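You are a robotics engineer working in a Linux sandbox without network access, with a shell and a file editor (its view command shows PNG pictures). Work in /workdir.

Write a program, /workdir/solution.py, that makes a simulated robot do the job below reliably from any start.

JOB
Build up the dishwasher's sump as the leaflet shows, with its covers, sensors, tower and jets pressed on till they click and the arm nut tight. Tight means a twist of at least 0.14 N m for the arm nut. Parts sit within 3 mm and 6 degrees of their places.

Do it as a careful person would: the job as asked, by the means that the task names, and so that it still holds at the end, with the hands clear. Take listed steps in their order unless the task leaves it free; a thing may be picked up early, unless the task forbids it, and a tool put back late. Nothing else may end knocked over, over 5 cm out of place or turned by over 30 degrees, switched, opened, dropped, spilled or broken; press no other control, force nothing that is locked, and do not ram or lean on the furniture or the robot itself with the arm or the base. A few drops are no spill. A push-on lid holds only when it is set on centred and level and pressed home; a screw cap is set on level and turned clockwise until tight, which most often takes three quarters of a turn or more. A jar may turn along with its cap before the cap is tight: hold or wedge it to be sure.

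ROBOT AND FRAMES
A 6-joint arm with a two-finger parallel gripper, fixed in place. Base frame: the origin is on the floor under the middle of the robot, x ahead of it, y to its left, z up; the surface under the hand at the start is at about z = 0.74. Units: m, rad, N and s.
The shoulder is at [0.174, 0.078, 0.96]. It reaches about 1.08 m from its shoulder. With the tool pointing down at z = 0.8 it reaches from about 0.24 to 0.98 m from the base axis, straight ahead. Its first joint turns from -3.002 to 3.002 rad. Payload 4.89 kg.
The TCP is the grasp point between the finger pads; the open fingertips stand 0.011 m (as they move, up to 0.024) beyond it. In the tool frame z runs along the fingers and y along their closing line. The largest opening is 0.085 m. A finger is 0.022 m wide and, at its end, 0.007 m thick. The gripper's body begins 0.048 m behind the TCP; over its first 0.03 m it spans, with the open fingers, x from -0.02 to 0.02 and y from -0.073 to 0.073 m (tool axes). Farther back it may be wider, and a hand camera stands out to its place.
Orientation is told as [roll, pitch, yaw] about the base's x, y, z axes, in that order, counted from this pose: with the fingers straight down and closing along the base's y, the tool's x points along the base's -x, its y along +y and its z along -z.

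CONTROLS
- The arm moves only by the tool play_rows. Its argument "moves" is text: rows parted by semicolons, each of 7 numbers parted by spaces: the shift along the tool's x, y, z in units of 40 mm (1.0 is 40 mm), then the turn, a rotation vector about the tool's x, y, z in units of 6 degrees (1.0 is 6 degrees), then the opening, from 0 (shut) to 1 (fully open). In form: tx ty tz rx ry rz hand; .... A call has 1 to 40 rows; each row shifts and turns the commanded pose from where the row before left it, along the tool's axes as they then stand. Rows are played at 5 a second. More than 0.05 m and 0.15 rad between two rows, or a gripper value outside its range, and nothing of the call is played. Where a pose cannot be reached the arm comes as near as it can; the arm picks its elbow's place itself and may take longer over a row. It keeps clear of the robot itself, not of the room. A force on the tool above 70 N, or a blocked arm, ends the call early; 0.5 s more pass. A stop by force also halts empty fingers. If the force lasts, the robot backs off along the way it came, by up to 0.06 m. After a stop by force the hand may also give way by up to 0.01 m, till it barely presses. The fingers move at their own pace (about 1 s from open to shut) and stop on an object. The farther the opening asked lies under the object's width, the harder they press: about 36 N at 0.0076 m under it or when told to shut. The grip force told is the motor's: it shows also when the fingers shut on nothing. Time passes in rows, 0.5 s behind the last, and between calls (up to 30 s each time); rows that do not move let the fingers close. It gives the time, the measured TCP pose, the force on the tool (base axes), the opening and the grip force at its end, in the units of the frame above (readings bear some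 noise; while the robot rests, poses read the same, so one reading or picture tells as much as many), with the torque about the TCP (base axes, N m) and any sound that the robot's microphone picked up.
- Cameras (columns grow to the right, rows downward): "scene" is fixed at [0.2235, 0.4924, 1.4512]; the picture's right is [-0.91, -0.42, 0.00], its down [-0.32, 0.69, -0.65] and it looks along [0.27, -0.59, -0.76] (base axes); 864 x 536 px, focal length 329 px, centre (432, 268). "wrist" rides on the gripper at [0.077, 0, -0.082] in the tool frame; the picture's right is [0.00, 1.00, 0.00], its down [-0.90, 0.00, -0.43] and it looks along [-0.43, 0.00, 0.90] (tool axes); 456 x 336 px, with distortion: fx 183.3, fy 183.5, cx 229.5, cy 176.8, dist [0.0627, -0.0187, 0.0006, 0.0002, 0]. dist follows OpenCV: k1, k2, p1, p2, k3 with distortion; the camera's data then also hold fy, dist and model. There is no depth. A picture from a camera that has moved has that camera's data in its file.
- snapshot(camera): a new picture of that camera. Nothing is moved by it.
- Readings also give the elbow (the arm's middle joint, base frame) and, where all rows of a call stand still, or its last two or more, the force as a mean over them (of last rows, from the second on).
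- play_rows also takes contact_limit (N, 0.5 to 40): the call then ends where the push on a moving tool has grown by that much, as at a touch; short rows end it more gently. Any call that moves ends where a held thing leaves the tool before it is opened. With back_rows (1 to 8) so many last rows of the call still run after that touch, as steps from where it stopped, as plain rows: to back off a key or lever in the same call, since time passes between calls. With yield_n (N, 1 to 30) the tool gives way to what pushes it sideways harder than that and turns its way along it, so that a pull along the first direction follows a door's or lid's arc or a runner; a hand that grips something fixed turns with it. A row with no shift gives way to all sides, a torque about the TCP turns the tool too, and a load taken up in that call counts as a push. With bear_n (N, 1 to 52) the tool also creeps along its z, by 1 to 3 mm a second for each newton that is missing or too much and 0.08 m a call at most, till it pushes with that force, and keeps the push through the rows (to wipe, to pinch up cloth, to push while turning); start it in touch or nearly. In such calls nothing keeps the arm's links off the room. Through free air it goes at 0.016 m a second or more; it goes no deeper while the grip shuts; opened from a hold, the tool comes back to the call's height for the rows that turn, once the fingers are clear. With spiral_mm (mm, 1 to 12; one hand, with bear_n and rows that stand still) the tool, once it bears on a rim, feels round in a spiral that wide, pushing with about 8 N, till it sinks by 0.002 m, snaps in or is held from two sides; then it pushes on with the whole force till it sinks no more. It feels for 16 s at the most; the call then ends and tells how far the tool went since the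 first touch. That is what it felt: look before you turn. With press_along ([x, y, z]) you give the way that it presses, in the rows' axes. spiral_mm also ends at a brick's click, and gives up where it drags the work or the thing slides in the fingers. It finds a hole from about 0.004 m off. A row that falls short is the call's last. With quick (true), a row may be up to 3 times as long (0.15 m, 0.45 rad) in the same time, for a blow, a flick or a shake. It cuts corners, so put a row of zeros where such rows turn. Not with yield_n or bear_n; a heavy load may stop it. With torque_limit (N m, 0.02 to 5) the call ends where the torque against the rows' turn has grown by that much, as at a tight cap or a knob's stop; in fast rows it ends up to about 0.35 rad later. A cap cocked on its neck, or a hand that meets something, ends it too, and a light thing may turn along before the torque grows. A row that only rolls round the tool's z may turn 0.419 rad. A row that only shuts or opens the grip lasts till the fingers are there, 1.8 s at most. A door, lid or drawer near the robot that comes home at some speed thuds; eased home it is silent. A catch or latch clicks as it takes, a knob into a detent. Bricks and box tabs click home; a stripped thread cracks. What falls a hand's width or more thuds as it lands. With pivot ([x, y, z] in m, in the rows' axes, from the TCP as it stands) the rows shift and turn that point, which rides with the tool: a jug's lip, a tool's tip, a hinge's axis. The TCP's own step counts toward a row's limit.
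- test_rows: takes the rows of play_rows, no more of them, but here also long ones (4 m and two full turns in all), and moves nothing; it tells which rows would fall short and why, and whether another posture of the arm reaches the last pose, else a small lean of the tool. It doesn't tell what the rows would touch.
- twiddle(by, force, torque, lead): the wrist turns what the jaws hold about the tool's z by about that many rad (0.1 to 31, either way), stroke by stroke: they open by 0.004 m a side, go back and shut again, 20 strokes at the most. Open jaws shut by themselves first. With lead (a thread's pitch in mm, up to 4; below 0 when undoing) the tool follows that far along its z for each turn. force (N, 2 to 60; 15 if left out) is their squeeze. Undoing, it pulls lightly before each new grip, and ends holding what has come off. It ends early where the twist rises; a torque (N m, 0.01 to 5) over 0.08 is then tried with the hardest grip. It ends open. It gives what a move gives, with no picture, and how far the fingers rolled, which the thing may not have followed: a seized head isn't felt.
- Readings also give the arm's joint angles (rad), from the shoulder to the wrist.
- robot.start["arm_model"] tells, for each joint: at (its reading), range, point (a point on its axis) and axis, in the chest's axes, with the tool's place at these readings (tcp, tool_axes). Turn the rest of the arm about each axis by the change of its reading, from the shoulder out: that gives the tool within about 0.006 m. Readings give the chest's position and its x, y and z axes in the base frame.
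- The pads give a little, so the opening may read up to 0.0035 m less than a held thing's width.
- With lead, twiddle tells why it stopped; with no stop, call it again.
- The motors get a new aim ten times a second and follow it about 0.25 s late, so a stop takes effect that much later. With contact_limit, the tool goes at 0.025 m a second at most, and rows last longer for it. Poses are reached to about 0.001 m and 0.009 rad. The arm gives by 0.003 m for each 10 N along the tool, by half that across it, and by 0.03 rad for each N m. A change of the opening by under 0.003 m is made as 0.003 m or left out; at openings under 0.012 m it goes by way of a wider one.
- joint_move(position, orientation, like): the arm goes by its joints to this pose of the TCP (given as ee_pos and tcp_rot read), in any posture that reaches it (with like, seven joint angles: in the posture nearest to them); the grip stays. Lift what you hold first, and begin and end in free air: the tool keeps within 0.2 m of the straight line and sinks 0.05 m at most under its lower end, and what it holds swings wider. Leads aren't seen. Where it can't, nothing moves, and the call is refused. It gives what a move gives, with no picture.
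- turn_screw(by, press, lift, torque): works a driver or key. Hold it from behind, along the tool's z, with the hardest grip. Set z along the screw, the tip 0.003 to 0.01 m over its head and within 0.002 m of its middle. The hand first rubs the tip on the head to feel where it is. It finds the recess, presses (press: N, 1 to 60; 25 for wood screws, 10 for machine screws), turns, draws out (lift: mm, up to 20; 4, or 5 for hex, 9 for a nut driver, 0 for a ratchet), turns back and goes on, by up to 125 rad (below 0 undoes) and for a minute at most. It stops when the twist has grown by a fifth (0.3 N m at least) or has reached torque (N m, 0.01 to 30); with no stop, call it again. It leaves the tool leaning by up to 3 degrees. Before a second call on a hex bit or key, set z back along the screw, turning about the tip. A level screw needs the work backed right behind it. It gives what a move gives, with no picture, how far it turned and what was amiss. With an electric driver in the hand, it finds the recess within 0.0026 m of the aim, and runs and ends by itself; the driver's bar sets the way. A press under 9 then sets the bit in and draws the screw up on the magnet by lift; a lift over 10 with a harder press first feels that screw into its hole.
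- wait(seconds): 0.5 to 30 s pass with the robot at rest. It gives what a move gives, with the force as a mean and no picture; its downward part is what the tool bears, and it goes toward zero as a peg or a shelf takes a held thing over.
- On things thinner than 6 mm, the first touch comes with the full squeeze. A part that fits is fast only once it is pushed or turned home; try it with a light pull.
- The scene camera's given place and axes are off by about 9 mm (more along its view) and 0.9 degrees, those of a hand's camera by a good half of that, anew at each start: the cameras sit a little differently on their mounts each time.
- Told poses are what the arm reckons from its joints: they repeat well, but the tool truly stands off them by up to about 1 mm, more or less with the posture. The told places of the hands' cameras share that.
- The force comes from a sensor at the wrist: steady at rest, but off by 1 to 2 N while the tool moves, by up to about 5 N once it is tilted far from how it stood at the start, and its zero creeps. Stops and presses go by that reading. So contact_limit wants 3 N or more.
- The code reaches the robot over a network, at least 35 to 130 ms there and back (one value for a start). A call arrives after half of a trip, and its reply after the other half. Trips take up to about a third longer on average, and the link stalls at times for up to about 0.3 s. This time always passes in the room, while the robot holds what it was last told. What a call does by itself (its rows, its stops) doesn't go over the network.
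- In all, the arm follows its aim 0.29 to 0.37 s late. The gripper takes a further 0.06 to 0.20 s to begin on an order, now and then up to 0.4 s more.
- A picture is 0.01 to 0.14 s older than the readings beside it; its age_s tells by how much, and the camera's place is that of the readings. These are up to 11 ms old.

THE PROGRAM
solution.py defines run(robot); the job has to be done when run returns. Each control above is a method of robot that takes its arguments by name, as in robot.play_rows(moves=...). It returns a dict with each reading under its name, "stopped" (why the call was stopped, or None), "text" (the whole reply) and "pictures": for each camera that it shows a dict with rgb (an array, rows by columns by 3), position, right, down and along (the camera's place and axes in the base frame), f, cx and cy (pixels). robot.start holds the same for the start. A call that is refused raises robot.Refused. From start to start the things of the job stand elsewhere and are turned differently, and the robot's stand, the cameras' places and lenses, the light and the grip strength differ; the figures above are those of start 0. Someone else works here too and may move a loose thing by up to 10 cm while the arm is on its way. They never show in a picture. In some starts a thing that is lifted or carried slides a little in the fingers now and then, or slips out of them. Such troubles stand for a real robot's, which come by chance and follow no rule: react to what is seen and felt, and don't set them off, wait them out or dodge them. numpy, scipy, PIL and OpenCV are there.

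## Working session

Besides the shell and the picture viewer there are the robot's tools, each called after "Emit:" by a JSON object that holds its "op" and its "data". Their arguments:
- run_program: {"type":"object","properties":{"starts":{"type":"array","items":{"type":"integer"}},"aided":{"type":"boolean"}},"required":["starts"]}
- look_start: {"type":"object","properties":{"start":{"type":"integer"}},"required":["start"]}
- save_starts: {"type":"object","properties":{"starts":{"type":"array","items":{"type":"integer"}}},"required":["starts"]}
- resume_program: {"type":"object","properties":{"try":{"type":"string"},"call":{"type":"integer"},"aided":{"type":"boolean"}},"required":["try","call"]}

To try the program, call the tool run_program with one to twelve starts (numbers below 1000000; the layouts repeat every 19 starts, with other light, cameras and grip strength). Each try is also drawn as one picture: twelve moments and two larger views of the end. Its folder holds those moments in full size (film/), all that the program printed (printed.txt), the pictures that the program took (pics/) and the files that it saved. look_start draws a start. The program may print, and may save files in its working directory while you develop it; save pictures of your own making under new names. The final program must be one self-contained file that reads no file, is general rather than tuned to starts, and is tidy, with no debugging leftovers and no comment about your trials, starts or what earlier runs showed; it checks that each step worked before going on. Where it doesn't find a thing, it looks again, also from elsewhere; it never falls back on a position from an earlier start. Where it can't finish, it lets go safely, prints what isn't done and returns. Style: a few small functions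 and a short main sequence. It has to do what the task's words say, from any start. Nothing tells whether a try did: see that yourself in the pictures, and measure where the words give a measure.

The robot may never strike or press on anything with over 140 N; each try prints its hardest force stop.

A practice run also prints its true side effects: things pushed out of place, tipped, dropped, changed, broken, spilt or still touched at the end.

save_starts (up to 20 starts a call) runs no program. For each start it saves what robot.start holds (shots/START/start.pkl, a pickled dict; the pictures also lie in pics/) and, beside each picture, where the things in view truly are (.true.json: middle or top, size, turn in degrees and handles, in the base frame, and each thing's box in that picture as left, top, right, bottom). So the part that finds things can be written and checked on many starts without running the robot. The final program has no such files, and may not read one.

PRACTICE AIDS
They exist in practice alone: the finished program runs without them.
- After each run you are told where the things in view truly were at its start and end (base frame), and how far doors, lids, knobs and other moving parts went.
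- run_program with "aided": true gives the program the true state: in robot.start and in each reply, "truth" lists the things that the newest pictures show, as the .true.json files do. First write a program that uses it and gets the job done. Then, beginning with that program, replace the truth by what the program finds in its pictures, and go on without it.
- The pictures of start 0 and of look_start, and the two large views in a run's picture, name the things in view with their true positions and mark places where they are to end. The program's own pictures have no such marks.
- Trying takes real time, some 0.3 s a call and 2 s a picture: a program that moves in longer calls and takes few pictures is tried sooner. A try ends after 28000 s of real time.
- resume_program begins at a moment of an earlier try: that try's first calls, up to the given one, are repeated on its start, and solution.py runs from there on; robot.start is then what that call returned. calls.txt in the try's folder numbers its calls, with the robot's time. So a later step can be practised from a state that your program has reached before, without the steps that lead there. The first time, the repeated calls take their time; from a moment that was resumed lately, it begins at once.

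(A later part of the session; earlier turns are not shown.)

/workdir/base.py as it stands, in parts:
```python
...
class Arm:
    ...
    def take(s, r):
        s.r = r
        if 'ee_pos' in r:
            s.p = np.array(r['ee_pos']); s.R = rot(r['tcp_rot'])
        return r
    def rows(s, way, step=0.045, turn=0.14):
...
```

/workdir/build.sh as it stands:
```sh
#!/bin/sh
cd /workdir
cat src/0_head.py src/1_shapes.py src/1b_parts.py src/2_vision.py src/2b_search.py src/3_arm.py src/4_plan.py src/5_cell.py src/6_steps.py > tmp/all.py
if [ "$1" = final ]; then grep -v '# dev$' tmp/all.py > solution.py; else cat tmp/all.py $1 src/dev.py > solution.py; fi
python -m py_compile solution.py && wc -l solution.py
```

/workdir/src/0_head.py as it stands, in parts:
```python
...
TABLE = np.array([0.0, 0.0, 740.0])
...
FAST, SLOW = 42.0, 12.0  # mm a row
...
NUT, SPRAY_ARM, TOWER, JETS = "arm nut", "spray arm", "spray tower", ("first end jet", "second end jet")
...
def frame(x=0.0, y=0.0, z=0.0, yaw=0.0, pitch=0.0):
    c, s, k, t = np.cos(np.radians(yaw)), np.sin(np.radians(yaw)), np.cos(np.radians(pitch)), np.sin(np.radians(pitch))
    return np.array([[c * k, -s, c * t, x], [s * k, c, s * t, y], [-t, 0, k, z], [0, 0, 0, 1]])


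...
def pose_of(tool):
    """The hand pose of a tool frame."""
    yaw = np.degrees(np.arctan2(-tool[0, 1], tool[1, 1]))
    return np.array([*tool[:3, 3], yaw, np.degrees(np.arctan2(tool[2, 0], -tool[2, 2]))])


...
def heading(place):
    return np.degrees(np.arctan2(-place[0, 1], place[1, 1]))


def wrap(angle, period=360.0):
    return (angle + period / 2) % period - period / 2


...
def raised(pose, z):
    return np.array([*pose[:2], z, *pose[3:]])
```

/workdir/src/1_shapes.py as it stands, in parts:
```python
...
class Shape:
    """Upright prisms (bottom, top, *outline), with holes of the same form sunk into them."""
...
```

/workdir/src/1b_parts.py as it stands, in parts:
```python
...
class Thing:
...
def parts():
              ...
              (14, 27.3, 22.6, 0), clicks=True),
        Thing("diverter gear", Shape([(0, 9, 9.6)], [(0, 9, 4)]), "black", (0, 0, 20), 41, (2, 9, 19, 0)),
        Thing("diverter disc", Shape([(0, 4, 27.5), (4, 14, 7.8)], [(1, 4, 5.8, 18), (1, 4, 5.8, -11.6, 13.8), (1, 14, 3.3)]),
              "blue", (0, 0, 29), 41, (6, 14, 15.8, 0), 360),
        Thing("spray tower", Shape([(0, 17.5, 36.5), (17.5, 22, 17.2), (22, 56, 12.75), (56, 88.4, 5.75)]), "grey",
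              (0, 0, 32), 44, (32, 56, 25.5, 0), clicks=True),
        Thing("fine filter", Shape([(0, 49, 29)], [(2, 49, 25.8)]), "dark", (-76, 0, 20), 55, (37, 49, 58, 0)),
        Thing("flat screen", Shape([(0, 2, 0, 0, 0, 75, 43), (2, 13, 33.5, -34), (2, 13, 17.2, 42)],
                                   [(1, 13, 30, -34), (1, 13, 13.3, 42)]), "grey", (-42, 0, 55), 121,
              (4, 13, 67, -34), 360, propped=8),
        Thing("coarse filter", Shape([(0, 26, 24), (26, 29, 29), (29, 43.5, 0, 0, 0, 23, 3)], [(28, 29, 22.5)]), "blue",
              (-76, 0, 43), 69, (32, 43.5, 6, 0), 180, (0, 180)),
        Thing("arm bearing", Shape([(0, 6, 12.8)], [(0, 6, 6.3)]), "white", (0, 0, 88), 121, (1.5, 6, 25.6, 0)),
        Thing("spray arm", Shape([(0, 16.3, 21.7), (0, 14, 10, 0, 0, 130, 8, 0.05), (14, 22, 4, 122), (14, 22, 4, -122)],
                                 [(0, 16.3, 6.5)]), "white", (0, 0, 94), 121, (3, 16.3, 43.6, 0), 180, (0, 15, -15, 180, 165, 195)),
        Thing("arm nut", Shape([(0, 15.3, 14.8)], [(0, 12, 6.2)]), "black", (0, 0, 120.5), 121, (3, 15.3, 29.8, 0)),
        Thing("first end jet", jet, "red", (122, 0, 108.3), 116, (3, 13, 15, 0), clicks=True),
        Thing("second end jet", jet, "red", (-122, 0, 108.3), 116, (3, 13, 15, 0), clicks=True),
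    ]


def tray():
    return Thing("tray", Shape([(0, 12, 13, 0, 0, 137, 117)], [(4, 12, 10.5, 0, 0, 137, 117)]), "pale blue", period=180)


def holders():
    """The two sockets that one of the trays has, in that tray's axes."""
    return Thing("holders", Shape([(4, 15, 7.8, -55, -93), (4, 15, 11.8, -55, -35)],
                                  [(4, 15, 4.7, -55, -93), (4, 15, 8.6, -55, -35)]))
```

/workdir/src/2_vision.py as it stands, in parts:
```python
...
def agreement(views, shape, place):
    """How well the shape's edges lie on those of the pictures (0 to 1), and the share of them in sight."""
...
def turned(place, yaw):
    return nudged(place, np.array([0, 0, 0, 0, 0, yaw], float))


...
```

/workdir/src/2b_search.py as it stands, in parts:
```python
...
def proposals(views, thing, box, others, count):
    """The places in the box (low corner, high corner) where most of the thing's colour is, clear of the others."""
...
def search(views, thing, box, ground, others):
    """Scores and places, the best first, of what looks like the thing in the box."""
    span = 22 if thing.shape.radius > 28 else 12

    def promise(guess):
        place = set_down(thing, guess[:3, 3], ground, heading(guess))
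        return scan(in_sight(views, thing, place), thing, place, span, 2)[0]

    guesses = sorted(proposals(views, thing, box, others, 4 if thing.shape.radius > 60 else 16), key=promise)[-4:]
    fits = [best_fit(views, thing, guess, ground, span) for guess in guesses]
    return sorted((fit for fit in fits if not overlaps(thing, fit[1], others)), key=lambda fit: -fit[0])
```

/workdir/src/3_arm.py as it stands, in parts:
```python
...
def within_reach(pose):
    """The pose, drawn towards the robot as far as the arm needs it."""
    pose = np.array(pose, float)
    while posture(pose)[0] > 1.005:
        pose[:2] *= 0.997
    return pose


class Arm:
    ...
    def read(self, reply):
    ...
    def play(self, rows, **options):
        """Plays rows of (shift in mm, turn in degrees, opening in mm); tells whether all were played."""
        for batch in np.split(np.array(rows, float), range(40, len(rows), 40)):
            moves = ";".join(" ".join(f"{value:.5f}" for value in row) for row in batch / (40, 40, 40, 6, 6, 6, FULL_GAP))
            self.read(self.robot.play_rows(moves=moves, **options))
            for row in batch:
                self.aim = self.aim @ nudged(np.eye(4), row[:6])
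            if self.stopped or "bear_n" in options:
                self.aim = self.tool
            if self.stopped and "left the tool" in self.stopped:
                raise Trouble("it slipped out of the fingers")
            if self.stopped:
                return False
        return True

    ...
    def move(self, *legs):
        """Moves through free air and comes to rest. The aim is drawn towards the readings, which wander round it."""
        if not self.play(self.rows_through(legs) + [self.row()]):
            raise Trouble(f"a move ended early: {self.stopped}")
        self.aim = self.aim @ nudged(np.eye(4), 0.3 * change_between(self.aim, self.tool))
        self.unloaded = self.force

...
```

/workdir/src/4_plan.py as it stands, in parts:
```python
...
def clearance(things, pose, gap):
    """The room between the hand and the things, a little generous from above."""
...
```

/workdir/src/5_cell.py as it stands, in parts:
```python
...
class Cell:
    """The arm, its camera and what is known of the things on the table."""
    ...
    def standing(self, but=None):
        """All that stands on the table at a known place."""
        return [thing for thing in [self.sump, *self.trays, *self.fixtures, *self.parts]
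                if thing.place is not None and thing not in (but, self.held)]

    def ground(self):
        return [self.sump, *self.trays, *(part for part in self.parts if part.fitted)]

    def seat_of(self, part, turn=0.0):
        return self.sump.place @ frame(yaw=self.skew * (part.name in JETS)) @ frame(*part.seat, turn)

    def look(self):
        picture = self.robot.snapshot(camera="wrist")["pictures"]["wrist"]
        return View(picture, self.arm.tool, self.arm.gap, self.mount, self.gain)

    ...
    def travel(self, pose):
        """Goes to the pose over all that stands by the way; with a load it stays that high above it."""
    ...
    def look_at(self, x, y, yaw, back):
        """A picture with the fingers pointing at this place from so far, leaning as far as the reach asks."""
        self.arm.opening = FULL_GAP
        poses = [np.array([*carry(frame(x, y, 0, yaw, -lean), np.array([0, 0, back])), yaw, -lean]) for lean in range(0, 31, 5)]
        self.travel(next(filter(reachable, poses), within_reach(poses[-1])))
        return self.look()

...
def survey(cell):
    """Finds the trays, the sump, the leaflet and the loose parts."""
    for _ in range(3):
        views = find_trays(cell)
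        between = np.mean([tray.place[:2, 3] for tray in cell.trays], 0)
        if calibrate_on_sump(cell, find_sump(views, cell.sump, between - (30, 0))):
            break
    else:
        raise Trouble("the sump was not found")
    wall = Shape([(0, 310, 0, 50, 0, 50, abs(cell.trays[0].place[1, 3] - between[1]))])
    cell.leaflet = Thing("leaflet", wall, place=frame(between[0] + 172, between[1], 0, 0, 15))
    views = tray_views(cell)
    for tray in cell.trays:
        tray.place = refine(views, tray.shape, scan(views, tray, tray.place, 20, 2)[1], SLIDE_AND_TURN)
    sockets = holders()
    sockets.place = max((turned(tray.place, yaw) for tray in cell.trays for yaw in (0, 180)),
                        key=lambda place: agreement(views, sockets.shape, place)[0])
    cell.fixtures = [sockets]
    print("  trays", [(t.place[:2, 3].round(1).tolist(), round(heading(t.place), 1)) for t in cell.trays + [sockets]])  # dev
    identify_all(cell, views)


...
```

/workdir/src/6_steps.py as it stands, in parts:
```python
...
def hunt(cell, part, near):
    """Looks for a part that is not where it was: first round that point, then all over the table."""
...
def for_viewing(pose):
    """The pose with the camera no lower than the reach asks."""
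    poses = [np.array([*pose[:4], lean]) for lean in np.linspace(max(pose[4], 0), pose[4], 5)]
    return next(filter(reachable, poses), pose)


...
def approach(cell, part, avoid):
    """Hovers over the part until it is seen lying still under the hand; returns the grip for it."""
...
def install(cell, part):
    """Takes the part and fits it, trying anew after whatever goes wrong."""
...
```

```bash
cd /workdir; rm -rf tmp/src_v3; cp -r src tmp/src_v3; python - <<'E'
import re
def sub(f,a,b,n=1):
    s=open(f).read(); assert s.count(a)>=1,(f,a); open(f,'w').write(s.replace(a,b) if n==0 else s.replace(a,b,n))
sub('src/3_arm.py','''        for batch in np.split(np.array(rows, float), range(40, len(rows), 40)):
            moves''','''        gripping = self.gap > self.opening + 1.5
        for batch in (np.array(rows[i:i + 40], float) for i in range(0, len(rows), 40)):
            moves''')
sub('src/3_arm.py','''if self.stopped and "left the tool" in self.stopped:''','''if gripping and self.stopped and "left the tool" in self.stopped:''')
sub('src/1b_parts.py','121, (1.5, 6, 25.6, 0))','121, (0.6, 6, 25.6, 0))')
sub('src/1b_parts.py','''(1, 13, 13.3, 42)]), "grey",''','''(1, 13, 13.3, 42)]), "steel",''')
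sub('src/2_vision.py','''    "grey":''','''    "steel": ((-0.04, 0.09), (-0.06, 0.05), (0.5, 9)),
    "grey":''')
s=open('src/1b_parts.py').read()
s+='''

def rack():
    """The two rails that the other tray has."""
    return Thing("rack", Shape([(4, 12, 0, 96, y, 51, 3) for y in (10, -90)]))
'''
open('src/1b_parts.py','w').write(s)
sub('src/5_cell.py','''    sockets = holders()
    sockets.place = max((turned(tray.place, yaw) for tray in cell.trays for yaw in (0, 180)),
                        key=lambda place: agreement(views, sockets.shape, place)[0])
    cell.fixtures = [sockets]
''','''    sockets, rails = cell.fixtures = holders(), rack()
    sockets.place, rails.place = max(((turned(one.place, yaw), turned(other.place, yaw + round(heading(one.place) - heading(other.place), -1)))
                                      for one, other in (cell.trays, cell.trays[::-1]) for yaw in (0, 180)),
                                     key=lambda places: agreement(views, sockets.shape, places[0])[0])
''')
sub('src/5_cell.py','for t in cell.trays + [sockets]]','for t in [*cell.trays, sockets, rails]]')
sub('src/2b_search.py','''    guesses = sorted(proposals(views, thing, box, others, 4 if thing.shape.radius > 60 else 16), key=promise)[-4:]
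''','''    guesses = proposals(views, thing, box, others + ground[:1], 6 if thing.shape.radius > 60 else 16)
    guesses = guesses if thing.shape.radius > 60 else sorted(guesses, key=promise)[-4:]
''')
E
cat > tmp/exp5.py <<'E'

def run(robot):
    import pickle
    cell = Cell(robot); arm = cell.arm
    survey(cell)
    rng = np.random.default_rng(int(cell.gain[0] * 1e6))
    built = rng.random() < 0.55
    for name in ["drain cover", TOWER, "fine filter", "flat screen"] * int(built):
        install(cell, cell.part(name))
    names = ["coarse filter", SPRAY_ARM, "flood float", "diverter disc", NUT, JETS[0], "arm bearing"] if built else \
        [TOWER, "fine filter", "drain cover", "flat screen", "coarse filter", SPRAY_ARM, "drain rotor", "soil sensor", "valve cap"]
    for name in names:
        part = cell.part(name)
        try:
            if part.place is None: hunt(cell, part, None)
            grip = approach(cell, part, []); take(cell, part, grip)
            put = pose_of(cell.seat_of(part) @ np.linalg.inv(grip.hold)) if not grip.home else pose_of(grip.goal @ np.linalg.inv(grip.hold))
            f = rng.uniform(0.25, 0.9); way = put - arm.pose; way[3] = wrap(way[3])
            cell.travel(within_reach(arm.pose + f * way)); arm.move((raised(arm.pose, max(arm.pose[2], 150 if built else 120)), SLOW))
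            cell.held = None; part.place = None; near = arm.pose[:3].copy()
            arm.grip(grip.width + 14); robot.wait(seconds=1.5)
            print("X drop", name, near.round(), built)
            T = []
            for x, y, yaw in ((-30, -60, 25), (-30, 60, -25)):
                cell.look_at(near[0] + x, near[1] + y, yaw, 175); T += robot.rec[-1][2]['truth']
            tn = {'spray arm': 'short spray arm'}.get(name, 'end jet' if 'jet' in name else name)
            T = [t for t in T if t['name'] == tn]
            if not T: print("X gone", name); continue
            t = min(T, key=lambda t: np.hypot(t['centre'][0] * 1000 - near[0], t['centre'][1] * 1000 - near[1]))
            c = np.array(t['centre']) * 1000 - TABLE; top = t['foot_top_z'][1] * 1000 - 740
            print("X at", name, c.round(), t['yaw'], t['tilt'], round(top))
            for yaw in (40, -40):
                pose = for_viewing(np.array([*c[:2] + rng.normal(0, 4, 2), top + 45, yaw, 0]))
                while min(clearance(cell.standing() + [cell.leaflet], pose, g) for g in (65, 85)) < 8: pose[2] += 4
                pose[2] = max(pose[2], 105)
                cell.travel(within_reach(pose)); cell.look()
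            part.place = frame(*c[:2], max(top - part.shape.height, 0), t['yaw'])
        except Trouble as e:
            print("X trouble", name, e); cell.held = None; arm.grip(85); arm.move((raised(arm.pose, 200), SLOW))
E
./build.sh tmp/exp5.py
```

```text
1626 solution.py
```

Emit:
{"op": "run_program", "data": {"starts": [19,20,21,22,23,24,25,26,27,28,34,36], "aided": true}}

```text
start 19: the program ran to its end; ended at 298 s after 172 calls; force stops 0; side effects: none; picture: runs/020_start19/film.png
truly, at the start (base frame, m): dishwasher sump middle [0.648, 0.182, 0.767], turned -87.0 degrees; check valve middle [0.612, -0.233, 0.757], turned 26.0 degrees; drain rotor middle [0.73, -0.028, 0.758], turned -90.0 degrees; flood float middle [0.664, -0.013, 0.754], turned 49.0 degrees; diverter gear middle [0.824, -0.283, 0.744], turned 13.0 degrees; diverter disc middle [0.818, -0.145, 0.751], turned -90.0 degrees; fine filter middle [0.671, 0.481, 0.768], turned -109.0 degrees; flat screen middle [0.805, 0.44, 0.758], turned -90.0 degrees; coarse filter middle [0.685, 0.398, 0.766], turned -90.0 degrees; arm bearing middle [0.59, 0.519, 0.747], turned 93.0 degrees; short spray arm middle [0.71, 0.568, 0.755], turned 0.0 degrees; valve cap middle [0.767, -0.32, 0.75], turned -39.0 degrees; drain cover middle [0.727, -0.111, 0.754], turned 169.0 degrees; float stop middle [0.668, -0.299, 0.747], turned 151.0 degrees; soil sensor middle [0.708, -0.231, 0.757], turned -3.0 degrees; heat probe middle [0.72, -0.19, 0.751], turned 80.0 degrees
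truly, at the end (base frame, m): dishwasher sump middle [0.648, 0.182, 0.767], turned -87.0 degrees; check valve middle [0.612, -0.233, 0.757], turned 26.0 degrees; drain rotor middle [0.637, 0.028, 0.752], turned -148.0 degrees; flood float middle [0.667, -0.019, 0.754], turned 49.0 degrees; diverter gear middle [0.824, -0.283, 0.744], turned 13.0 degrees; diverter disc middle [0.818, -0.145, 0.751], turned -90.0 degrees; fine filter middle [0.601, 0.437, 0.768], turned -101.0 degrees; flat screen middle [0.719, 0.295, 0.764], turned -61.0 degrees; coarse filter middle [0.612, 0.379, 0.764], turned -176.0 degrees; arm bearing middle [0.59, 0.519, 0.747], turned 93.0 degrees; short spray arm middle [0.661, 0.28, 0.806], turned 69.0 degrees; valve cap middle [0.701, -0.038, 0.76], turned 58.0 degrees; drain cover middle [0.617, -0.008, 0.759], turned -113.0 degrees; float stop middle [0.668, -0.299, 0.747], turned 151.0 degrees; soil sensor middle [0.591, 0.131, 0.773], turned -7.0 degrees; heat probe middle [0.721, -0.188, 0.751], turned 53.0 degrees
sim 298 wall 1209 X drop valve cap [691.  44. 120.] False
X at valve cap [701. -38.  20.] 58.0 90 43

start 20: the program ran to its end; ended at 403 s after 189 calls; force stops 0; side effects: none; picture: runs/020_start20/film.png
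truly, at the start (base frame, m): dishwasher sump middle [0.742, 0.284, 0.767], turned -85.0 degrees; check valve middle [0.78, -0.035, 0.757], turned -139.0 degrees; drain rotor middle [0.816, 0.085, 0.758], turned 19.0 degrees; flood float middle [0.755, 0.065, 0.754], turned -90.0 degrees; diverter gear middle [0.918, -0.117, 0.748], turned -90.0 degrees; diverter disc middle [0.918, -0.045, 0.751], turned -90.0 degrees; fine filter middle [0.785, 0.585, 0.768], turned -90.0 degrees; flat screen middle [0.905, 0.54, 0.758], turned -90.0 degrees; coarse filter middle [0.785, 0.498, 0.766], turned -90.0 degrees; arm bearing middle [0.718, 0.597, 0.747], turned 76.0 degrees; short spray arm middle [0.81, 0.668, 0.755], turned 0.0 degrees; valve cap middle [0.91, -0.205, 0.75], turned 49.0 degrees; drain cover middle [0.83, 0.005, 0.754], turned -90.0 degrees; float stop middle [0.854, -0.205, 0.747], turned -148.0 degrees; soil sensor middle [0.726, -0.054, 0.757], turned -134.0 degrees; heat probe middle [0.793, -0.072, 0.751], turned -91.0 degrees
truly, at the end (base frame, m): dishwasher sump middle [0.742, 0.284, 0.767], turned -85.0 degrees; check valve middle [0.78, -0.035, 0.757], turned -139.0 degrees; drain rotor middle [0.816, 0.085, 0.758], turned 19.0 degrees; flood float middle [0.805, 0.216, 0.77], turned -87.0 degrees; diverter gear middle [0.918, -0.117, 0.748], turned -90.0 degrees; diverter disc middle [0.858, 0.067, 0.751], turned -106.0 degrees; fine filter middle [0.735, 0.359, 0.785], turned -84.0 degrees; flat screen middle [0.738, 0.327, 0.802], turned -86.0 degrees; coarse filter middle [0.622, 0.428, 0.768], turned 23.0 degrees; arm bearing middle [0.724, 0.369, 0.773], turned -170.0 degrees; short spray arm middle [0.683, 0.536, 0.757],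 turned -15.0 degrees; valve cap middle [0.91, -0.205, 0.75], turned 49.0 degrees; drain cover middle [0.702, 0.192, 0.783], turned -85.0 degrees; float stop middle [0.854, -0.205, 0.747], turned -148.0 degrees; soil sensor middle [0.726, -0.054, 0.757], turned -134.0 degrees; heat probe middle [0.795, -0.072, 0.751], turned -5.0 degrees
sim 403 wall 1594 X drop arm bearing [738. 347. 158.] True
X at arm bearing [724. 369.  33.] -170.0 70 47

start 21: the program ran to its end; ended at 436 s after 203 calls; force stops 0; side effects: none; picture: runs/020_start21/film.png
truly, at the start (base frame, m): dishwasher sump middle [0.656, 0.188, 0.767], turned -95.0 degrees; check valve middle [0.613, -0.173, 0.757], turned -75.0 degrees; drain rotor middle [0.73, -0.028, 0.758], turned -90.0 degrees; flood float middle [0.655, -0.035, 0.754], turned -90.0 degrees; diverter gear middle [0.818, -0.217, 0.748], turned -90.0 degrees; diverter disc middle [0.818, -0.145, 0.751], turned -90.0 degrees; fine filter middle [0.681, 0.488, 0.768], turned -89.0 degrees; flat screen middle [0.802, 0.445, 0.758], turned -89.0 degrees; coarse filter middle [0.708, 0.391, 0.766], turned -112.0 degrees; arm bearing middle [0.604, 0.368, 0.747], turned -105.0 degrees; short spray arm middle [0.705, 0.572, 0.755], turned 1.0 degrees; valve cap middle [0.683, -0.204, 0.754], turned -106.0 degrees; drain cover middle [0.73, -0.095, 0.754], turned -90.0 degrees; float stop middle [0.732, -0.312, 0.747], turned 168.0 degrees; soil sensor middle [0.722, -0.146, 0.757], turned 89.0 degrees; heat probe middle [0.618, -0.296, 0.747], turned -110.0 degrees
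truly, at the end (base frame, m): dishwasher sump middle [0.656, 0.188, 0.767], turned -95.0 degrees; check valve middle [0.613, -0.173, 0.757], turned -76.0 degrees; drain rotor middle [0.73, -0.028, 0.758], turned -90.0 degrees; flood float middle [0.809, 0.087, 0.75], turned -125.0 degrees; diverter disc middle [0.707, 0.095, 0.778], turned -99.0 degrees; fine filter middle [0.663, 0.263, 0.785], turned -95.0 degrees; flat screen middle [0.659, 0.23, 0.802], turned -96.0 degrees; coarse filter middle [0.708, 0.337, 0.769], turned -133.0 degrees; arm bearing middle [0.603, 0.369, 0.747], turned -105.0 degrees; short spray arm middle [0.765, 0.313, 0.795], turned 26.0 degrees; valve cap middle [0.683, -0.204, 0.754], turned -106.0 degrees; drain cover middle [0.6, 0.105, 0.783], turned -95.0 degrees; float stop middle [0.732, -0.312, 0.747], turned 168.0 degrees; soil sensor middle [0.722, -0.146, 0.757], turned 89.0 degrees; heat probe middle [0.618, -0.296, 0.747], turned -110.0 degrees; spray tower middle [0.656, 0.188, 0.816], turned -96.0 degrees
sim 436 wall 1715 X drop arm bearing [630. 251. 156.] True
X at arm bearing [603. 369.   7.] -105.0 0 10

start 22: the program ran to its end; ended at 403 s after 254 calls; force stops 0; side effects: none; picture: runs/020_start22/film.png
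truly, at the start (base frame, m): dishwasher sump middle [0.697, 0.241, 0.767], turned -86.0 degrees; check valve middle [0.685, -0.259, 0.753], turned 163.0 degrees; drain rotor middle [0.78, 0.022, 0.758], turned -90.0 degrees; flood float middle [0.704, -0.03, 0.754], turned 58.0 degrees; diverter gear middle [0.868, -0.167, 0.748], turned -90.0 degrees; diverter disc middle [0.868, -0.095, 0.751], turned -90.0 degrees; fine filter middle [0.735, 0.535, 0.768], turned -90.0 degrees; flat screen middle [0.855, 0.49, 0.758], turned -90.0 degrees; coarse filter middle [0.745, 0.463, 0.766], turned 91.0 degrees; arm bearing middle [0.658, 0.547, 0.747], turned 106.0 degrees; short spray arm middle [0.76, 0.618, 0.755], turned 0.0 degrees; valve cap middle [0.813, -0.287, 0.75], turned -33.0 degrees; drain cover middle [0.78, -0.045, 0.754], turned -90.0 degrees; float stop middle [0.726, -0.102, 0.751], turned -32.0 degrees; soil sensor middle [0.749, -0.242, 0.753], turned -18.0 degrees; heat probe middle [0.69, -0.085, 0.751], turned 169.0 degrees
truly, at the end (base frame, m): dishwasher sump middle [0.697, 0.241, 0.767], turned -86.0 degrees; check valve middle [0.685, -0.259, 0.753], turned 163.0 degrees; flood float middle [0.704, -0.03, 0.754], turned 58.0 degrees; diverter gear middle [0.868, -0.167, 0.748], turned -90.0 degrees; diverter disc middle [0.868, -0.095, 0.751], turned -90.0 degrees; fine filter middle [0.735, 0.535, 0.768], turned -90.0 degrees; flat screen middle [0.855, 0.49, 0.758], turned -90.0 degrees; coarse filter middle [0.745, 0.463, 0.766], turned 91.0 degrees; arm bearing middle [0.658, 0.547, 0.747], turned 106.0 degrees; short spray arm middle [0.76, 0.618, 0.755], turned 0.0 degrees; valve cap middle [0.813, -0.287, 0.75], turned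 -33.0 degrees; float stop middle [0.726, -0.102, 0.751], turned -32.0 degrees; soil sensor middle [0.749, -0.242, 0.753], turned -18.0 degrees; heat probe middle [0.69, -0.083, 0.751], turned 91.0 degrees; arm nut middle [0.641, 0.438, 0.751], turned 126.0 degrees; end jet middle [0.64, -0.065, 0.75], turned -90.0 degrees
sim 403 wall 1459 Traceback (most recent call last):
<run_path>.Failure: the spray tower could not be fitted

start 23: the program ran to its end; ended at 375 s after 174 calls; force stops 0; side effects: none; picture: runs/020_start23/film.png
truly, at the start (base frame, m): dishwasher sump middle [0.628, 0.384, 0.767], turned -93.0 degrees; check valve middle [0.629, 0.069, 0.757], turned -119.0 degrees; drain rotor middle [0.73, 0.172, 0.758], turned -90.0 degrees; flood float middle [0.603, 0.165, 0.754], turned 102.0 degrees; diverter gear middle [0.818, -0.017, 0.748], turned -90.0 degrees; diverter disc middle [0.818, 0.055, 0.751], turned -90.0 degrees; fine filter middle [0.685, 0.685, 0.768], turned -90.0 degrees; flat screen middle [0.805, 0.64, 0.758], turned -90.0 degrees; coarse filter middle [0.685, 0.598, 0.766], turned -90.0 degrees; arm bearing middle [0.628, 0.566, 0.747], turned 9.0 degrees; short spray arm middle [0.71, 0.768, 0.755], turned 0.0 degrees; valve cap middle [0.701, -0.103, 0.75], turned -30.0 degrees; drain cover middle [0.73, 0.105, 0.754], turned -90.0 degrees; float stop middle [0.62, -0.008, 0.751], turned -177.0 degrees; soil sensor middle [0.698, -0.002, 0.757], turned -53.0 degrees; heat probe middle [0.621, -0.081, 0.747], turned -46.0 degrees
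truly, at the end (base frame, m): dishwasher sump middle [0.628, 0.384, 0.767], turned -93.0 degrees; check valve middle [0.63, 0.07, 0.757], turned -120.0 degrees; drain rotor middle [0.732, 0.172, 0.758], turned -90.0 degrees; flood float middle [0.604, 0.145, 0.754], turned 50.0 degrees; diverter disc middle [0.669, 0.317, 0.777], turned -100.0 degrees; fine filter middle [0.632, 0.46, 0.785], turned -92.0 degrees; flat screen middle [0.631, 0.428, 0.802], turned -94.0 degrees; coarse filter middle [0.677, 0.529, 0.767], turned -99.0 degrees; arm bearing middle [0.628, 0.566, 0.747], turned 9.0 degrees; short spray arm middle [0.669, 0.62, 0.766], turned 29.0 degrees; valve cap middle [0.701, -0.103, 0.75], turned -30.0 degrees; drain cover middle [0.576, 0.298, 0.783], turned -93.0 degrees; float stop middle [0.621, -0.007, 0.751], turned -177.0 degrees; soil sensor middle [0.699, -0.002, 0.757], turned -54.0 degrees; heat probe middle [0.621, -0.081, 0.747], turned -46.0 degrees; spray tower middle [0.628, 0.384, 0.816], turned -93.0 degrees
sim 375 wall 1496 X gone first end jet
X trouble arm bearing the hand has no room to take it

start 24: the program ran to its end; ended at 357 s after 183 calls; force stops 0; side effects: none; picture: runs/020_start24/film.png
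truly, at the start (base frame, m): dishwasher sump middle [0.668, 0.274, 0.767], turned -86.0 degrees; check valve middle [0.653, -0.173, 0.753], turned 13.0 degrees; drain rotor middle [0.73, 0.072, 0.758], turned -90.0 degrees; flood float middle [0.655, 0.065, 0.754], turned -90.0 degrees; diverter gear middle [0.771, -0.201, 0.744], turned 170.0 degrees; diverter disc middle [0.818, -0.045, 0.751], turned -90.0 degrees; fine filter middle [0.685, 0.585, 0.768], turned -90.0 degrees; flat screen middle [0.805, 0.54, 0.758], turned -90.0 degrees; coarse filter middle [0.685, 0.498, 0.766], turned -90.0 degrees; arm bearing middle [0.592, 0.6, 0.747], turned -90.0 degrees; short spray arm middle [0.71, 0.668, 0.755], turned 0.0 degrees; valve cap middle [0.717, -0.202, 0.75], turned 85.0 degrees; drain cover middle [0.73, -0.03, 0.754], turned 9.0 degrees; float stop middle [0.709, -0.133, 0.751], turned -56.0 degrees; soil sensor middle [0.608, -0.162, 0.753], turned -22.0 degrees; heat probe middle [0.639, -0.23, 0.747], turned -42.0 degrees
truly, at the end (base frame, m): dishwasher sump middle [0.668, 0.274, 0.767], turned -86.0 degrees; diverter gear middle [0.771, -0.201, 0.744], turned 170.0 degrees; diverter disc middle [0.738, 0.126, 0.758], turned -100.0 degrees; fine filter middle [0.663, 0.349, 0.785], turned -87.0 degrees; flat screen middle [0.664, 0.317, 0.802], turned -86.0 degrees; coarse filter middle [0.791, 0.348, 0.767], turned 54.0 degrees; arm bearing middle [0.593, 0.435, 0.743], turned -88.0 degrees; short spray arm middle [0.701, 0.52, 0.766], turned -29.0 degrees; valve cap middle [0.717, -0.202, 0.75], turned 85.0 degrees; spray tower middle [0.668, 0.274, 0.816], turned -86.0 degrees; blue filter tray middle [0.71, 0.58, 0.746], turned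 -90.0 degrees; sump leaflet middle [0.987, 0.267, 0.873], turned -92.0 degrees
sim 357 wall 1392 X drop arm bearing [630. 440. 150.] True
X at arm bearing [593. 435.   3.] -88.0 0 6

start 25: the program ran to its end; ended at 392 s after 191 calls; force stops 0; side effects: none; picture: runs/020_start25/film.png
truly, at the start (base frame, m): dishwasher sump middle [0.668, 0.279, 0.767], turned 12.0 degrees; check valve middle [0.78, -0.06, 0.757], turned -90.0 degrees; drain rotor middle [0.78, 0.072, 0.758], turned -90.0 degrees; flood float middle [0.654, 0.052, 0.754], turned 175.0 degrees; diverter gear middle [0.868, -0.117, 0.748], turned -90.0 degrees; diverter disc middle [0.868, -0.045, 0.751], turned -90.0 degrees; fine filter middle [0.735, 0.585, 0.768], turned -90.0 degrees; flat screen middle [0.855, 0.54, 0.758], turned -90.0 degrees; coarse filter middle [0.735, 0.498, 0.766], turned -90.0 degrees; arm bearing middle [0.626, 0.589, 0.747], turned -46.0 degrees; short spray arm middle [0.76, 0.668, 0.755], turned 0.0 degrees; valve cap middle [0.753, -0.114, 0.754], turned -40.0 degrees; drain cover middle [0.78, 0.005, 0.754], turned -90.0 degrees; float stop middle [0.67, -0.046, 0.751], turned 81.0 degrees; soil sensor middle [0.689, -0.109, 0.757], turned 54.0 degrees; heat probe middle [0.815, -0.241, 0.747], turned -146.0 degrees
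truly, at the end (base frame, m): dishwasher sump middle [0.668, 0.279, 0.767], turned 12.0 degrees; drain rotor middle [0.78, 0.072, 0.758], turned -90.0 degrees; flood float middle [0.655, 0.191, 0.77], turned 170.0 degrees; diverter disc middle [0.729, 0.166, 0.752], turned -26.0 degrees; fine filter middle [0.594, 0.263, 0.785], turned -93.0 degrees; flat screen middle [0.626, 0.27, 0.802], turned 12.0 degrees; coarse filter middle [0.653, 0.397, 0.768], turned -2.0 degrees; arm bearing middle [0.64, 0.489, 0.747], turned -10.0 degrees; short spray arm middle [0.695, 0.532, 0.763], turned 11.0 degrees; drain cover middle [0.764, 0.25, 0.783], turned -94.0 degrees; float stop middle [0.67, -0.046, 0.751], turned 81.0 degrees; soil sensor middle [0.689, -0.109, 0.757], turned 54.0 degrees; spray tower middle [0.668, 0.279, 0.816], turned -93.0 degrees; arm nut middle [0.655, 0.557, 0.751], turned -113.0 degrees; end jet middle [0.665, 0.123, 0.746], turned 65.0 degrees; end jet middle [0.682, 0.149, 0.746], turned 140.0 degrees
sim 392 wall 1540 X drop arm bearing [640. 482. 150.] True
X at arm bearing [640. 489.   7.] -10.0 0 10

start 26: the program ran to its end; ended at 352 s after 169 calls; force stops 0; side effects: none; picture: runs/020_start26/film.png
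truly, at the start (base frame, m): dishwasher sump middle [0.655, 0.197, 0.767], turned 168.0 degrees; check valve middle [0.857, -0.307, 0.753], turned 171.0 degrees; drain rotor middle [0.78, -0.028, 0.758], turned -90.0 degrees; flood float middle [0.705, -0.035, 0.754], turned -90.0 degrees; diverter gear middle [0.868, -0.217, 0.748], turned -90.0 degrees; diverter disc middle [0.868, -0.145, 0.751], turned -90.0 degrees; fine filter middle [0.766, 0.491, 0.768], turned -91.0 degrees; flat screen middle [0.855, 0.44, 0.758], turned -90.0 degrees; coarse filter middle [0.735, 0.398, 0.766], turned -90.0 degrees; arm bearing middle [0.642, 0.5, 0.747], turned -90.0 degrees; short spray arm middle [0.76, 0.568, 0.755], turned 0.0 degrees; valve cap middle [0.669, -0.284, 0.75], turned 29.0 degrees; drain cover middle [0.78, -0.095, 0.754], turned -90.0 degrees; float stop middle [0.718, -0.202, 0.751], turned 109.0 degrees; soil sensor middle [0.665, -0.169, 0.757], turned 54.0 degrees; heat probe middle [0.726, -0.15, 0.751], turned 28.0 degrees
truly, at the end (base frame, m): dishwasher sump middle [0.655, 0.197, 0.767], turned 168.0 degrees; check valve middle [0.857, -0.307, 0.753], turned 171.0 degrees; drain rotor middle [0.652, 0.026, 0.752], turned -37.0 degrees; flood float middle [0.705, -0.035, 0.754], turned -90.0 degrees; diverter gear middle [0.868, -0.217, 0.748], turned -90.0 degrees; diverter disc middle [0.868, -0.145, 0.751], turned -90.0 degrees; fine filter middle [0.741, 0.244, 0.785], turned -86.0 degrees; flat screen middle [0.746, 0.314, 0.765], turned -180.0 degrees; coarse filter middle [0.695, 0.405, 0.765], turned 106.0 degrees; arm bearing middle [0.642, 0.5, 0.747], turned -90.0 degrees; short spray arm middle [0.667, 0.263, 0.81], turned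 -9.0 degrees; valve cap middle [0.546, -0.059, 0.75], turned 113.0 degrees; drain cover middle [0.601, 0.081, 0.754], turned 48.0 degrees; float stop middle [0.718, -0.202, 0.751], turned 109.0 degrees; soil sensor middle [0.627, 0.143, 0.772], turned -93.0 degrees; heat probe middle [0.726, -0.15, 0.751], turned 28.0 degrees
sim 352 wall 1384 X drop valve cap [609. -35. 120.] False
X at valve cap [546. -59.  10.] 113.0 180 20

start 27: the program ran to its end; ended at 412 s after 217 calls; force stops 0; side effects: none; picture: runs/020_start27/film.png
truly, at the start (base frame, m): dishwasher sump middle [0.682, 0.179, 0.767], turned -94.0 degrees; check valve middle [0.82, -0.295, 0.753], turned -81.0 degrees; drain rotor middle [0.772, -0.013, 0.758], turned -31.0 degrees; flood float middle [0.705, -0.035, 0.754], turned -90.0 degrees; diverter gear middle [0.868, -0.217, 0.748], turned -90.0 degrees; diverter disc middle [0.868, -0.145, 0.751], turned -90.0 degrees; fine filter middle [0.735, 0.485, 0.768], turned -90.0 degrees; flat screen middle [0.855, 0.44, 0.758], turned -90.0 degrees; coarse filter middle [0.762, 0.388, 0.766], turned 80.0 degrees; arm bearing middle [0.66, 0.472, 0.747], turned -62.0 degrees; short spray arm middle [0.76, 0.568, 0.755], turned 0.0 degrees; valve cap middle [0.695, -0.277, 0.75], turned 78.0 degrees; drain cover middle [0.78, -0.095, 0.754], turned -90.0 degrees; float stop middle [0.86, -0.327, 0.747], turned -21.0 degrees; soil sensor middle [0.74, -0.148, 0.757], turned 72.0 degrees; heat probe middle [0.706, -0.338, 0.747], turned -137.0 degrees
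truly, at the end (base frame, m): dishwasher sump middle [0.682, 0.179, 0.767], turned -94.0 degrees; flood float middle [0.828, 0.123, 0.75], turned 135.0 degrees; fine filter middle [0.689, 0.255, 0.785], turned -95.0 degrees; flat screen middle [0.685, 0.222, 0.802], turned -95.0 degrees; coarse filter middle [0.728, 0.327, 0.767], turned 85.0 degrees; short spray arm middle [0.723, 0.385, 0.767], turned 41.0 degrees; drain cover middle [0.628, 0.095, 0.783], turned -94.0 degrees; spray tower middle [0.682, 0.179, 0.816], turned -95.0 degrees; arm nut middle [0.69, 0.369, 0.751], turned 133.0 degrees; end jet middle [0.64, -0.115, 0.75], turned -90.0 degrees; blue filter tray middle [0.76, 0.48, 0.746], turned -90.0 degrees; sump leaflet middle [1.035, 0.169, 0.873], turned -87.0 degrees
sim 412 wall 1643 X drop arm bearing [672. 318. 150.] True
X at arm bearing [688. 331.   3.] 99.0 180 6

start 28: the program ran to its end; ended at 411 s after 211 calls; force stops 0; side effects: none; picture: runs/020_start28/film.png
truly, at the start (base frame, m): dishwasher sump middle [0.746, 0.18, 0.767], turned 91.0 degrees; check valve middle [0.819, -0.191, 0.757], turned 5.0 degrees; drain rotor middle [0.842, -0.006, 0.758], turned 114.0 degrees; flood float middle [0.719, -0.014, 0.754], turned -174.0 degrees; diverter gear middle [0.918, -0.217, 0.748], turned -90.0 degrees; diverter disc middle [0.918, -0.145, 0.751], turned -90.0 degrees; fine filter middle [0.775, 0.484, 0.768], turned -90.0 degrees; flat screen middle [0.895, 0.44, 0.758], turned -90.0 degrees; coarse filter middle [0.776, 0.397, 0.766], turned -90.0 degrees; arm bearing middle [0.837, 0.378, 0.747], turned -11.0 degrees; short spray arm middle [0.8, 0.568, 0.755], turned 0.0 degrees; valve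 cap middle [0.788, -0.317, 0.75], turned -132.0 degrees; drain cover middle [0.83, -0.095, 0.754], turned -90.0 degrees; float stop middle [0.711, -0.186, 0.751], turned 84.0 degrees; soil sensor middle [0.89, -0.346, 0.753], turned -114.0 degrees; heat probe middle [0.72, -0.232, 0.751], turned 29.0 degrees
truly, at the end (base frame, m): dishwasher sump middle [0.746, 0.18, 0.767], turned 91.0 degrees; check valve middle [0.819, -0.191, 0.757], turned 5.0 degrees; drain rotor middle [0.842, -0.006, 0.758], turned 114.0 degrees; flood float middle [0.641, -0.008, 0.756], turned -23.0 degrees; diverter gear middle [0.918, -0.217, 0.748], turned -90.0 degrees; diverter disc middle [0.813, 0.034, 0.757], turned 123.0 degrees; fine filter middle [0.748, 0.104, 0.785], turned -89.0 degrees; flat screen middle [0.747, 0.137, 0.802], turned 91.0 degrees; coarse filter middle [0.715, 0.241, 0.787], turned -140.0 degrees; arm bearing middle [0.837, 0.378, 0.747], turned -11.0 degrees; short spray arm middle [0.797, 0.387, 0.755], turned -42.0 degrees; valve cap middle [0.788, -0.317, 0.75], turned -132.0 degrees; drain cover middle [0.792, 0.269, 0.783], turned -89.0 degrees; float stop middle [0.711, -0.186, 0.751], turned 84.0 degrees; soil sensor middle [0.89, -0.346, 0.753], turned -114.0 degrees; heat probe middle [0.72, -0.232, 0.751], turned 29.0 degrees
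sim 411 wall 1577 X gone first end jet
X trouble arm bearing it is nowhere to be seen

start 34: the program ran to its end; ended at 286 s after 160 calls; force stops 0; side effects: none; picture: runs/020_start34/film.png
truly, at the start (base frame, m): dishwasher sump middle [0.669, 0.29, 0.767], turned -89.0 degrees; check valve middle [0.863, -0.226, 0.753], turned -82.0 degrees; drain rotor middle [0.776, 0.096, 0.758], turned 10.0 degrees; flood float middle [0.705, 0.065, 0.754], turned -90.0 degrees; diverter gear middle [0.868, -0.117, 0.748], turned -90.0 degrees; diverter disc middle [0.868, -0.045, 0.751], turned -90.0 degrees; fine filter middle [0.735, 0.585, 0.768], turned -90.0 degrees; flat screen middle [0.855, 0.54, 0.758], turned -90.0 degrees; coarse filter middle [0.735, 0.498, 0.766], turned -90.0 degrees; arm bearing middle [0.642, 0.6, 0.747], turned -90.0 degrees; short spray arm middle [0.76, 0.668, 0.755], turned 0.0 degrees; valve cap middle [0.747, -0.241, 0.75], turned -146.0 degrees; drain cover middle [0.78, 0.005, 0.754], turned -90.0 degrees; float stop middle [0.703, -0.177, 0.747], turned 131.0 degrees; soil sensor middle [0.762, -0.102, 0.757], turned 115.0 degrees; heat probe middle [0.695, -0.213, 0.747], turned 178.0 degrees
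truly, at the end (base frame, m): dishwasher sump middle [0.669, 0.29, 0.767], turned -89.0 degrees; check valve middle [0.863, -0.226, 0.753], turned -82.0 degrees; drain rotor middle [0.731, 0.125, 0.752], turned 92.0 degrees; flood float middle [0.705, 0.065, 0.754], turned -90.0 degrees; diverter gear middle [0.868, -0.117, 0.748], turned -90.0 degrees; diverter disc middle [0.868, -0.045, 0.751], turned -90.0 degrees; fine filter middle [0.77, 0.616, 0.773], turned 38.0 degrees; flat screen middle [0.813, 0.487, 0.758], turned -85.0 degrees; coarse filter middle [0.688, 0.494, 0.764], turned 136.0 degrees; arm bearing middle [0.642, 0.6, 0.747], turned -90.0 degrees; short spray arm middle [0.76, 0.668, 0.755], turned 0.0 degrees; valve cap middle [0.747, 0.011, 0.76], turned 89.0 degrees; drain cover middle [0.68, 0.136, 0.755], turned 77.0 degrees; float stop middle [0.703, -0.177, 0.747], turned 131.0 degrees; soil sensor middle [0.67, 0.075, 0.756], turned 171.0 degrees; heat probe middle [0.695, -0.213, 0.747], turned 178.0 degrees
sim 286 wall 1096 X drop valve cap [715.  56. 119.] False
X at valve cap [747.  11.  20.] 89.0 90 41

start 36: the program ran to its end; ended at 264 s after 154 calls; force stops 0; side effects: none; picture: runs/020_start36/film.png
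truly, at the start (base frame, m): dishwasher sump middle [0.635, 0.285, 0.767], turned -86.0 degrees; check valve middle [0.675, -0.02, 0.757], turned 92.0 degrees; drain rotor middle [0.74, 0.062, 0.758], turned -61.0 degrees; flood float middle [0.655, 0.065, 0.754], turned -90.0 degrees; diverter gear middle [0.818, -0.117, 0.748], turned -90.0 degrees; diverter disc middle [0.818, -0.045, 0.751], turned -90.0 degrees; fine filter middle [0.701, 0.591, 0.768], turned 11.0 degrees; flat screen middle [0.805, 0.54, 0.758], turned -90.0 degrees; coarse filter middle [0.685, 0.498, 0.766], turned -90.0 degrees; arm bearing middle [0.592, 0.6, 0.747], turned -90.0 degrees; short spray arm middle [0.71, 0.668, 0.755], turned 0.0 degrees; valve cap middle [0.673, -0.245, 0.75], turned 35.0 degrees; drain cover middle [0.73, 0.005, 0.754], turned -90.0 degrees; float stop middle [0.703, -0.093, 0.751], turned 38.0 degrees; soil sensor middle [0.782, -0.207, 0.753], turned -42.0 degrees; heat probe middle [0.621, 0.007, 0.751], turned -27.0 degrees
truly, at the end (base frame, m): dishwasher sump middle [0.635, 0.285, 0.767], turned -86.0 degrees; check valve middle [0.675, -0.02, 0.757], turned 92.0 degrees; drain rotor middle [0.619, 0.172, 0.774], turned -81.0 degrees; flood float middle [0.655, 0.065, 0.754], turned -90.0 degrees; diverter gear middle [0.818, -0.117, 0.748], turned -90.0 degrees; diverter disc middle [0.818, -0.045, 0.751], turned -90.0 degrees; flat screen middle [0.745, 0.454, 0.768], turned -85.0 degrees; short spray arm middle [0.572, 0.528, 0.768], turned -37.0 degrees; valve cap middle [0.673, -0.082, 0.754], turned 39.0 degrees; drain cover middle [0.632, 0.129, 0.757], turned -98.0 degrees; float stop middle [0.703, -0.093, 0.751], turned 38.0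 degrees; soil sensor middle [0.774, -0.026, 0.756], turned -43.0 degrees; heat probe middle [0.619, 0.006, 0.751], turned -156.0 degrees; end jet middle [0.596, 0.075, 0.75], turned 112.0 degrees; end jet middle [0.59, -0.015, 0.75], turned -90.0 degrees; blue valve tray middle [0.71, -0.02, 0.747], turned -90.0 degrees
sim 264 wall 1052 X drop valve cap [673. -83. 120.] False
X at valve cap [673. -82.  14.] 39.0 0 24
```

```bash
cd /workdir; for d in runs/020_*; do echo "== ${d#runs/020_} $(grep -E '^X (at|gone|trouble)' $d/log.txt | sed 's/^X //; s/^at //' | tr -s ' ' | tr '\n' ';')"; grep -E "^[a-zA-WS].*:" $d/log.txt | uniq -c | cut -c1-90| head -5; done | cut -c1-520; grep -v "^   #" runs/020_start22/log.txt | sed -n '/grip drain cover/,$p' | head -30 | cut -c1-150
```

```text
== start19 gone spray tower;fine filter [601. 437. 28.] -101.0 180 53;drain cover [618. -8. 19.] -114.0 166 36;flat screen [719. 295. 24.] -61.0 6 35;coarse filter [612. 379. 24.] -176.0 150 58;spray arm [661. 280. 66.] 69.0 0 78;drain rotor [637. 28. 12.] -148.0 74 29;soil sensor [591. 131. 33.] -7.0 0 47;valve cap [701. -38. 20.] 58.0 90 43;
== start20 coarse filter [744. 383. 91.] -86.0 0 113;spray arm [680. 529. 19.] -15.0 172 41;flood float [805. 216. 30.] -87.0 0 40;diverter disc [858. 67. 11.] -106.0 0 18;gone arm nut;gone first end jet;arm bearing [724. 369. 33.] -170.0 70 47;
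== start21 coarse filter [708. 337. 29.] -134.0 23 65;spray arm [685. 417. 23.] 30.0 0 34;flood float [809. 87. 10.] -125.0 0 20;diverter disc [707. 95. 38.] -99.0 26 60;gone arm nut;gone first end jet;arm bearing [603. 369. 7.] -105.0 0 10;
== start22 
      1 spray tower: it slipped out of the fingers
      7 spray tower: it is nowhere to be seen
      1 Traceback (most recent call last):
== start23 coarse filter [677. 529. 27.] -99.0 17 58;spray arm [669. 620. 26.] 29.0 90 49;flood float [602. 144. 14.] 50.0 180 24;diverter disc [669. 317. 37.] -100.0 23 55;trouble arm nut the fingers did not get hold of it;gone first end jet;trouble arm bearing the hand has no room to take it;
== start24 coarse filter [832. 411. 28.] -63.0 80 69;spray arm [701. 520. 26.] -29.0 90 56;flood float [681. 133. 19.] 81.0 139 42;diverter disc [738. 126. 18.] -100.0 5 27;gone arm nut;gone first end jet;arm bearing [593. 435. 3.] -88.0 0 6;
== start25 coarse filter [652. 403. 28.] -2.0 80 68;spray arm [695. 532. 23.] 11.0 18 46;flood float [655. 191. 30.] 170.0 0 40;diverter disc [729. 166. 12.] -26.0 10 25;trouble arm nut it does not stay where it was seen;gone first end jet;arm bearing [640. 489. 7.] -10.0 0 10;
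== start26 gone spray tower;fine filter [742. 252. 45.] -89.0 0 69;drain cover [625. 90. 22.] 48.0 142 48;flat screen [746. 314. 25.] -180.0 26 50;coarse filter [695. 405. 25.] 106.0 150 58;spray arm [667. 263. 70.] -9.0 11 109;drain rotor [652. 26. 12.] -37.0 73 30;soil sensor [627. 143. 32.] -93.0 90 44;valve cap [546. -59. 10.] 113.0 180 20;
== start27 coarse filter [727. 328. 27.] 86.0 14 55;spray arm [723. 385. 27.] 41.0 6 52;flood float [828. 123. 10.] 135.0 0 20;diverter disc [760. 34. 17.] -110.0 24 40;trouble arm nut it is nowhere to be seen;gone first end jet;arm bearing [688. 331. 3.] 99.0 180 6;
== start28 coarse filter [716. 241. 48.] -140.0 80 84;spray arm [797. 387. 15.] -42.0 180 26;flood float [641. -8. 16.] -23.0 159 34;diverter disc [813. 34. 17.] 123.0 22 38;gone arm nut;gone first end jet;trouble arm bearing it is nowhere to be seen;
== start34 gone spray tower;fine filter [770. 616. 33.] 38.0 90 63;drain cover [688. 153. 23.] 82.0 135 48;flat screen [813. 487. 18.] -85.0 0 25;coarse filter [688. 494. 24.] 136.0 150 58;trouble spray arm the hand has no room to take it;drain rotor [731. 125. 12.] 92.0 74 31;soil sensor [670. 75. 16.] 171.0 90 32;valve cap [747. 11. 20.] 89.0 90 41;
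== start36 gone spray tower;fine filter [652. 439. 35.] 9.0 6 63;drain cover [632. 129. 17.] -98.0 18 35;flat screen [743. 457. 28.] -84.0 15 56;trouble coarse filter the hand has no room to take it;spray arm [572. 528. 28.] -37.0 17 61;drain rotor [619. 172. 34.] -81.0 0 47;soil sensor [774. -26. 16.] -43.0 90 30;valve cap [673. -82. 14.] 39.0 0 24;
  grip drain cover [779.9 -44.3  30.5   0.    0. ] 58 True [656. 150.  58.   4.   0.] [ 0.   0.  26.5]
  hold drain cover 0.46 0.47 [-0.2 -0.   0.4] 0.4 0.0
  sump 0.6 [0.  0.1] 0.01
  lowered drain cover (0, 0) 5 1.4
  close spray tower 0.54 [865.2   2.9   4. ] -0.0 0 shift [-0.3 -0.2  0. ]
  grip spray tower [865.2   2.9  59.6   0.    0. ] 38 True [697. 242.  88.   4.   0.] [ 0.   0.  55.6]
spray tower: it slipped out of the fingers
  identify spray tower []
  identify spray tower []
spray tower: it is nowhere to be seen
  identify spray tower [(0.32, [809.0, 548.0, 44.0], 113)]
  close spray tower 0.17 [834.1 536.    4. ] 0.2 0 shift [  9.7 -12.5 -17.1]
  identify spray tower []
  identify spray tower []
  identify spray tower []
spray tower: it is nowhere to be seen
  identify spray tower [(0.33, [809.0, 550.0, 44.0], 113)]
  close spray tower 0.16 [835.1 535.5   4. ] -14.0 0 shift [ 11.2 -10.6 -17.1]
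  identify spray tower []
  identify spray tower []
  identify spray tower []
spray tower: it is nowhere to be seen
  identify spray tower []
  identify spray tower []
spray tower: it is nowhere to be seen
  identify spray tower [(0.33, [807.0, 551.0, 44.0], 113)]
  close spray tower 0.15 [834.6 535.4   4. ] -14.5 0 shift [ 12.8 -11.7 -17.1]
  identify spray tower []
  identify spray tower []
  identify spray tower []
```

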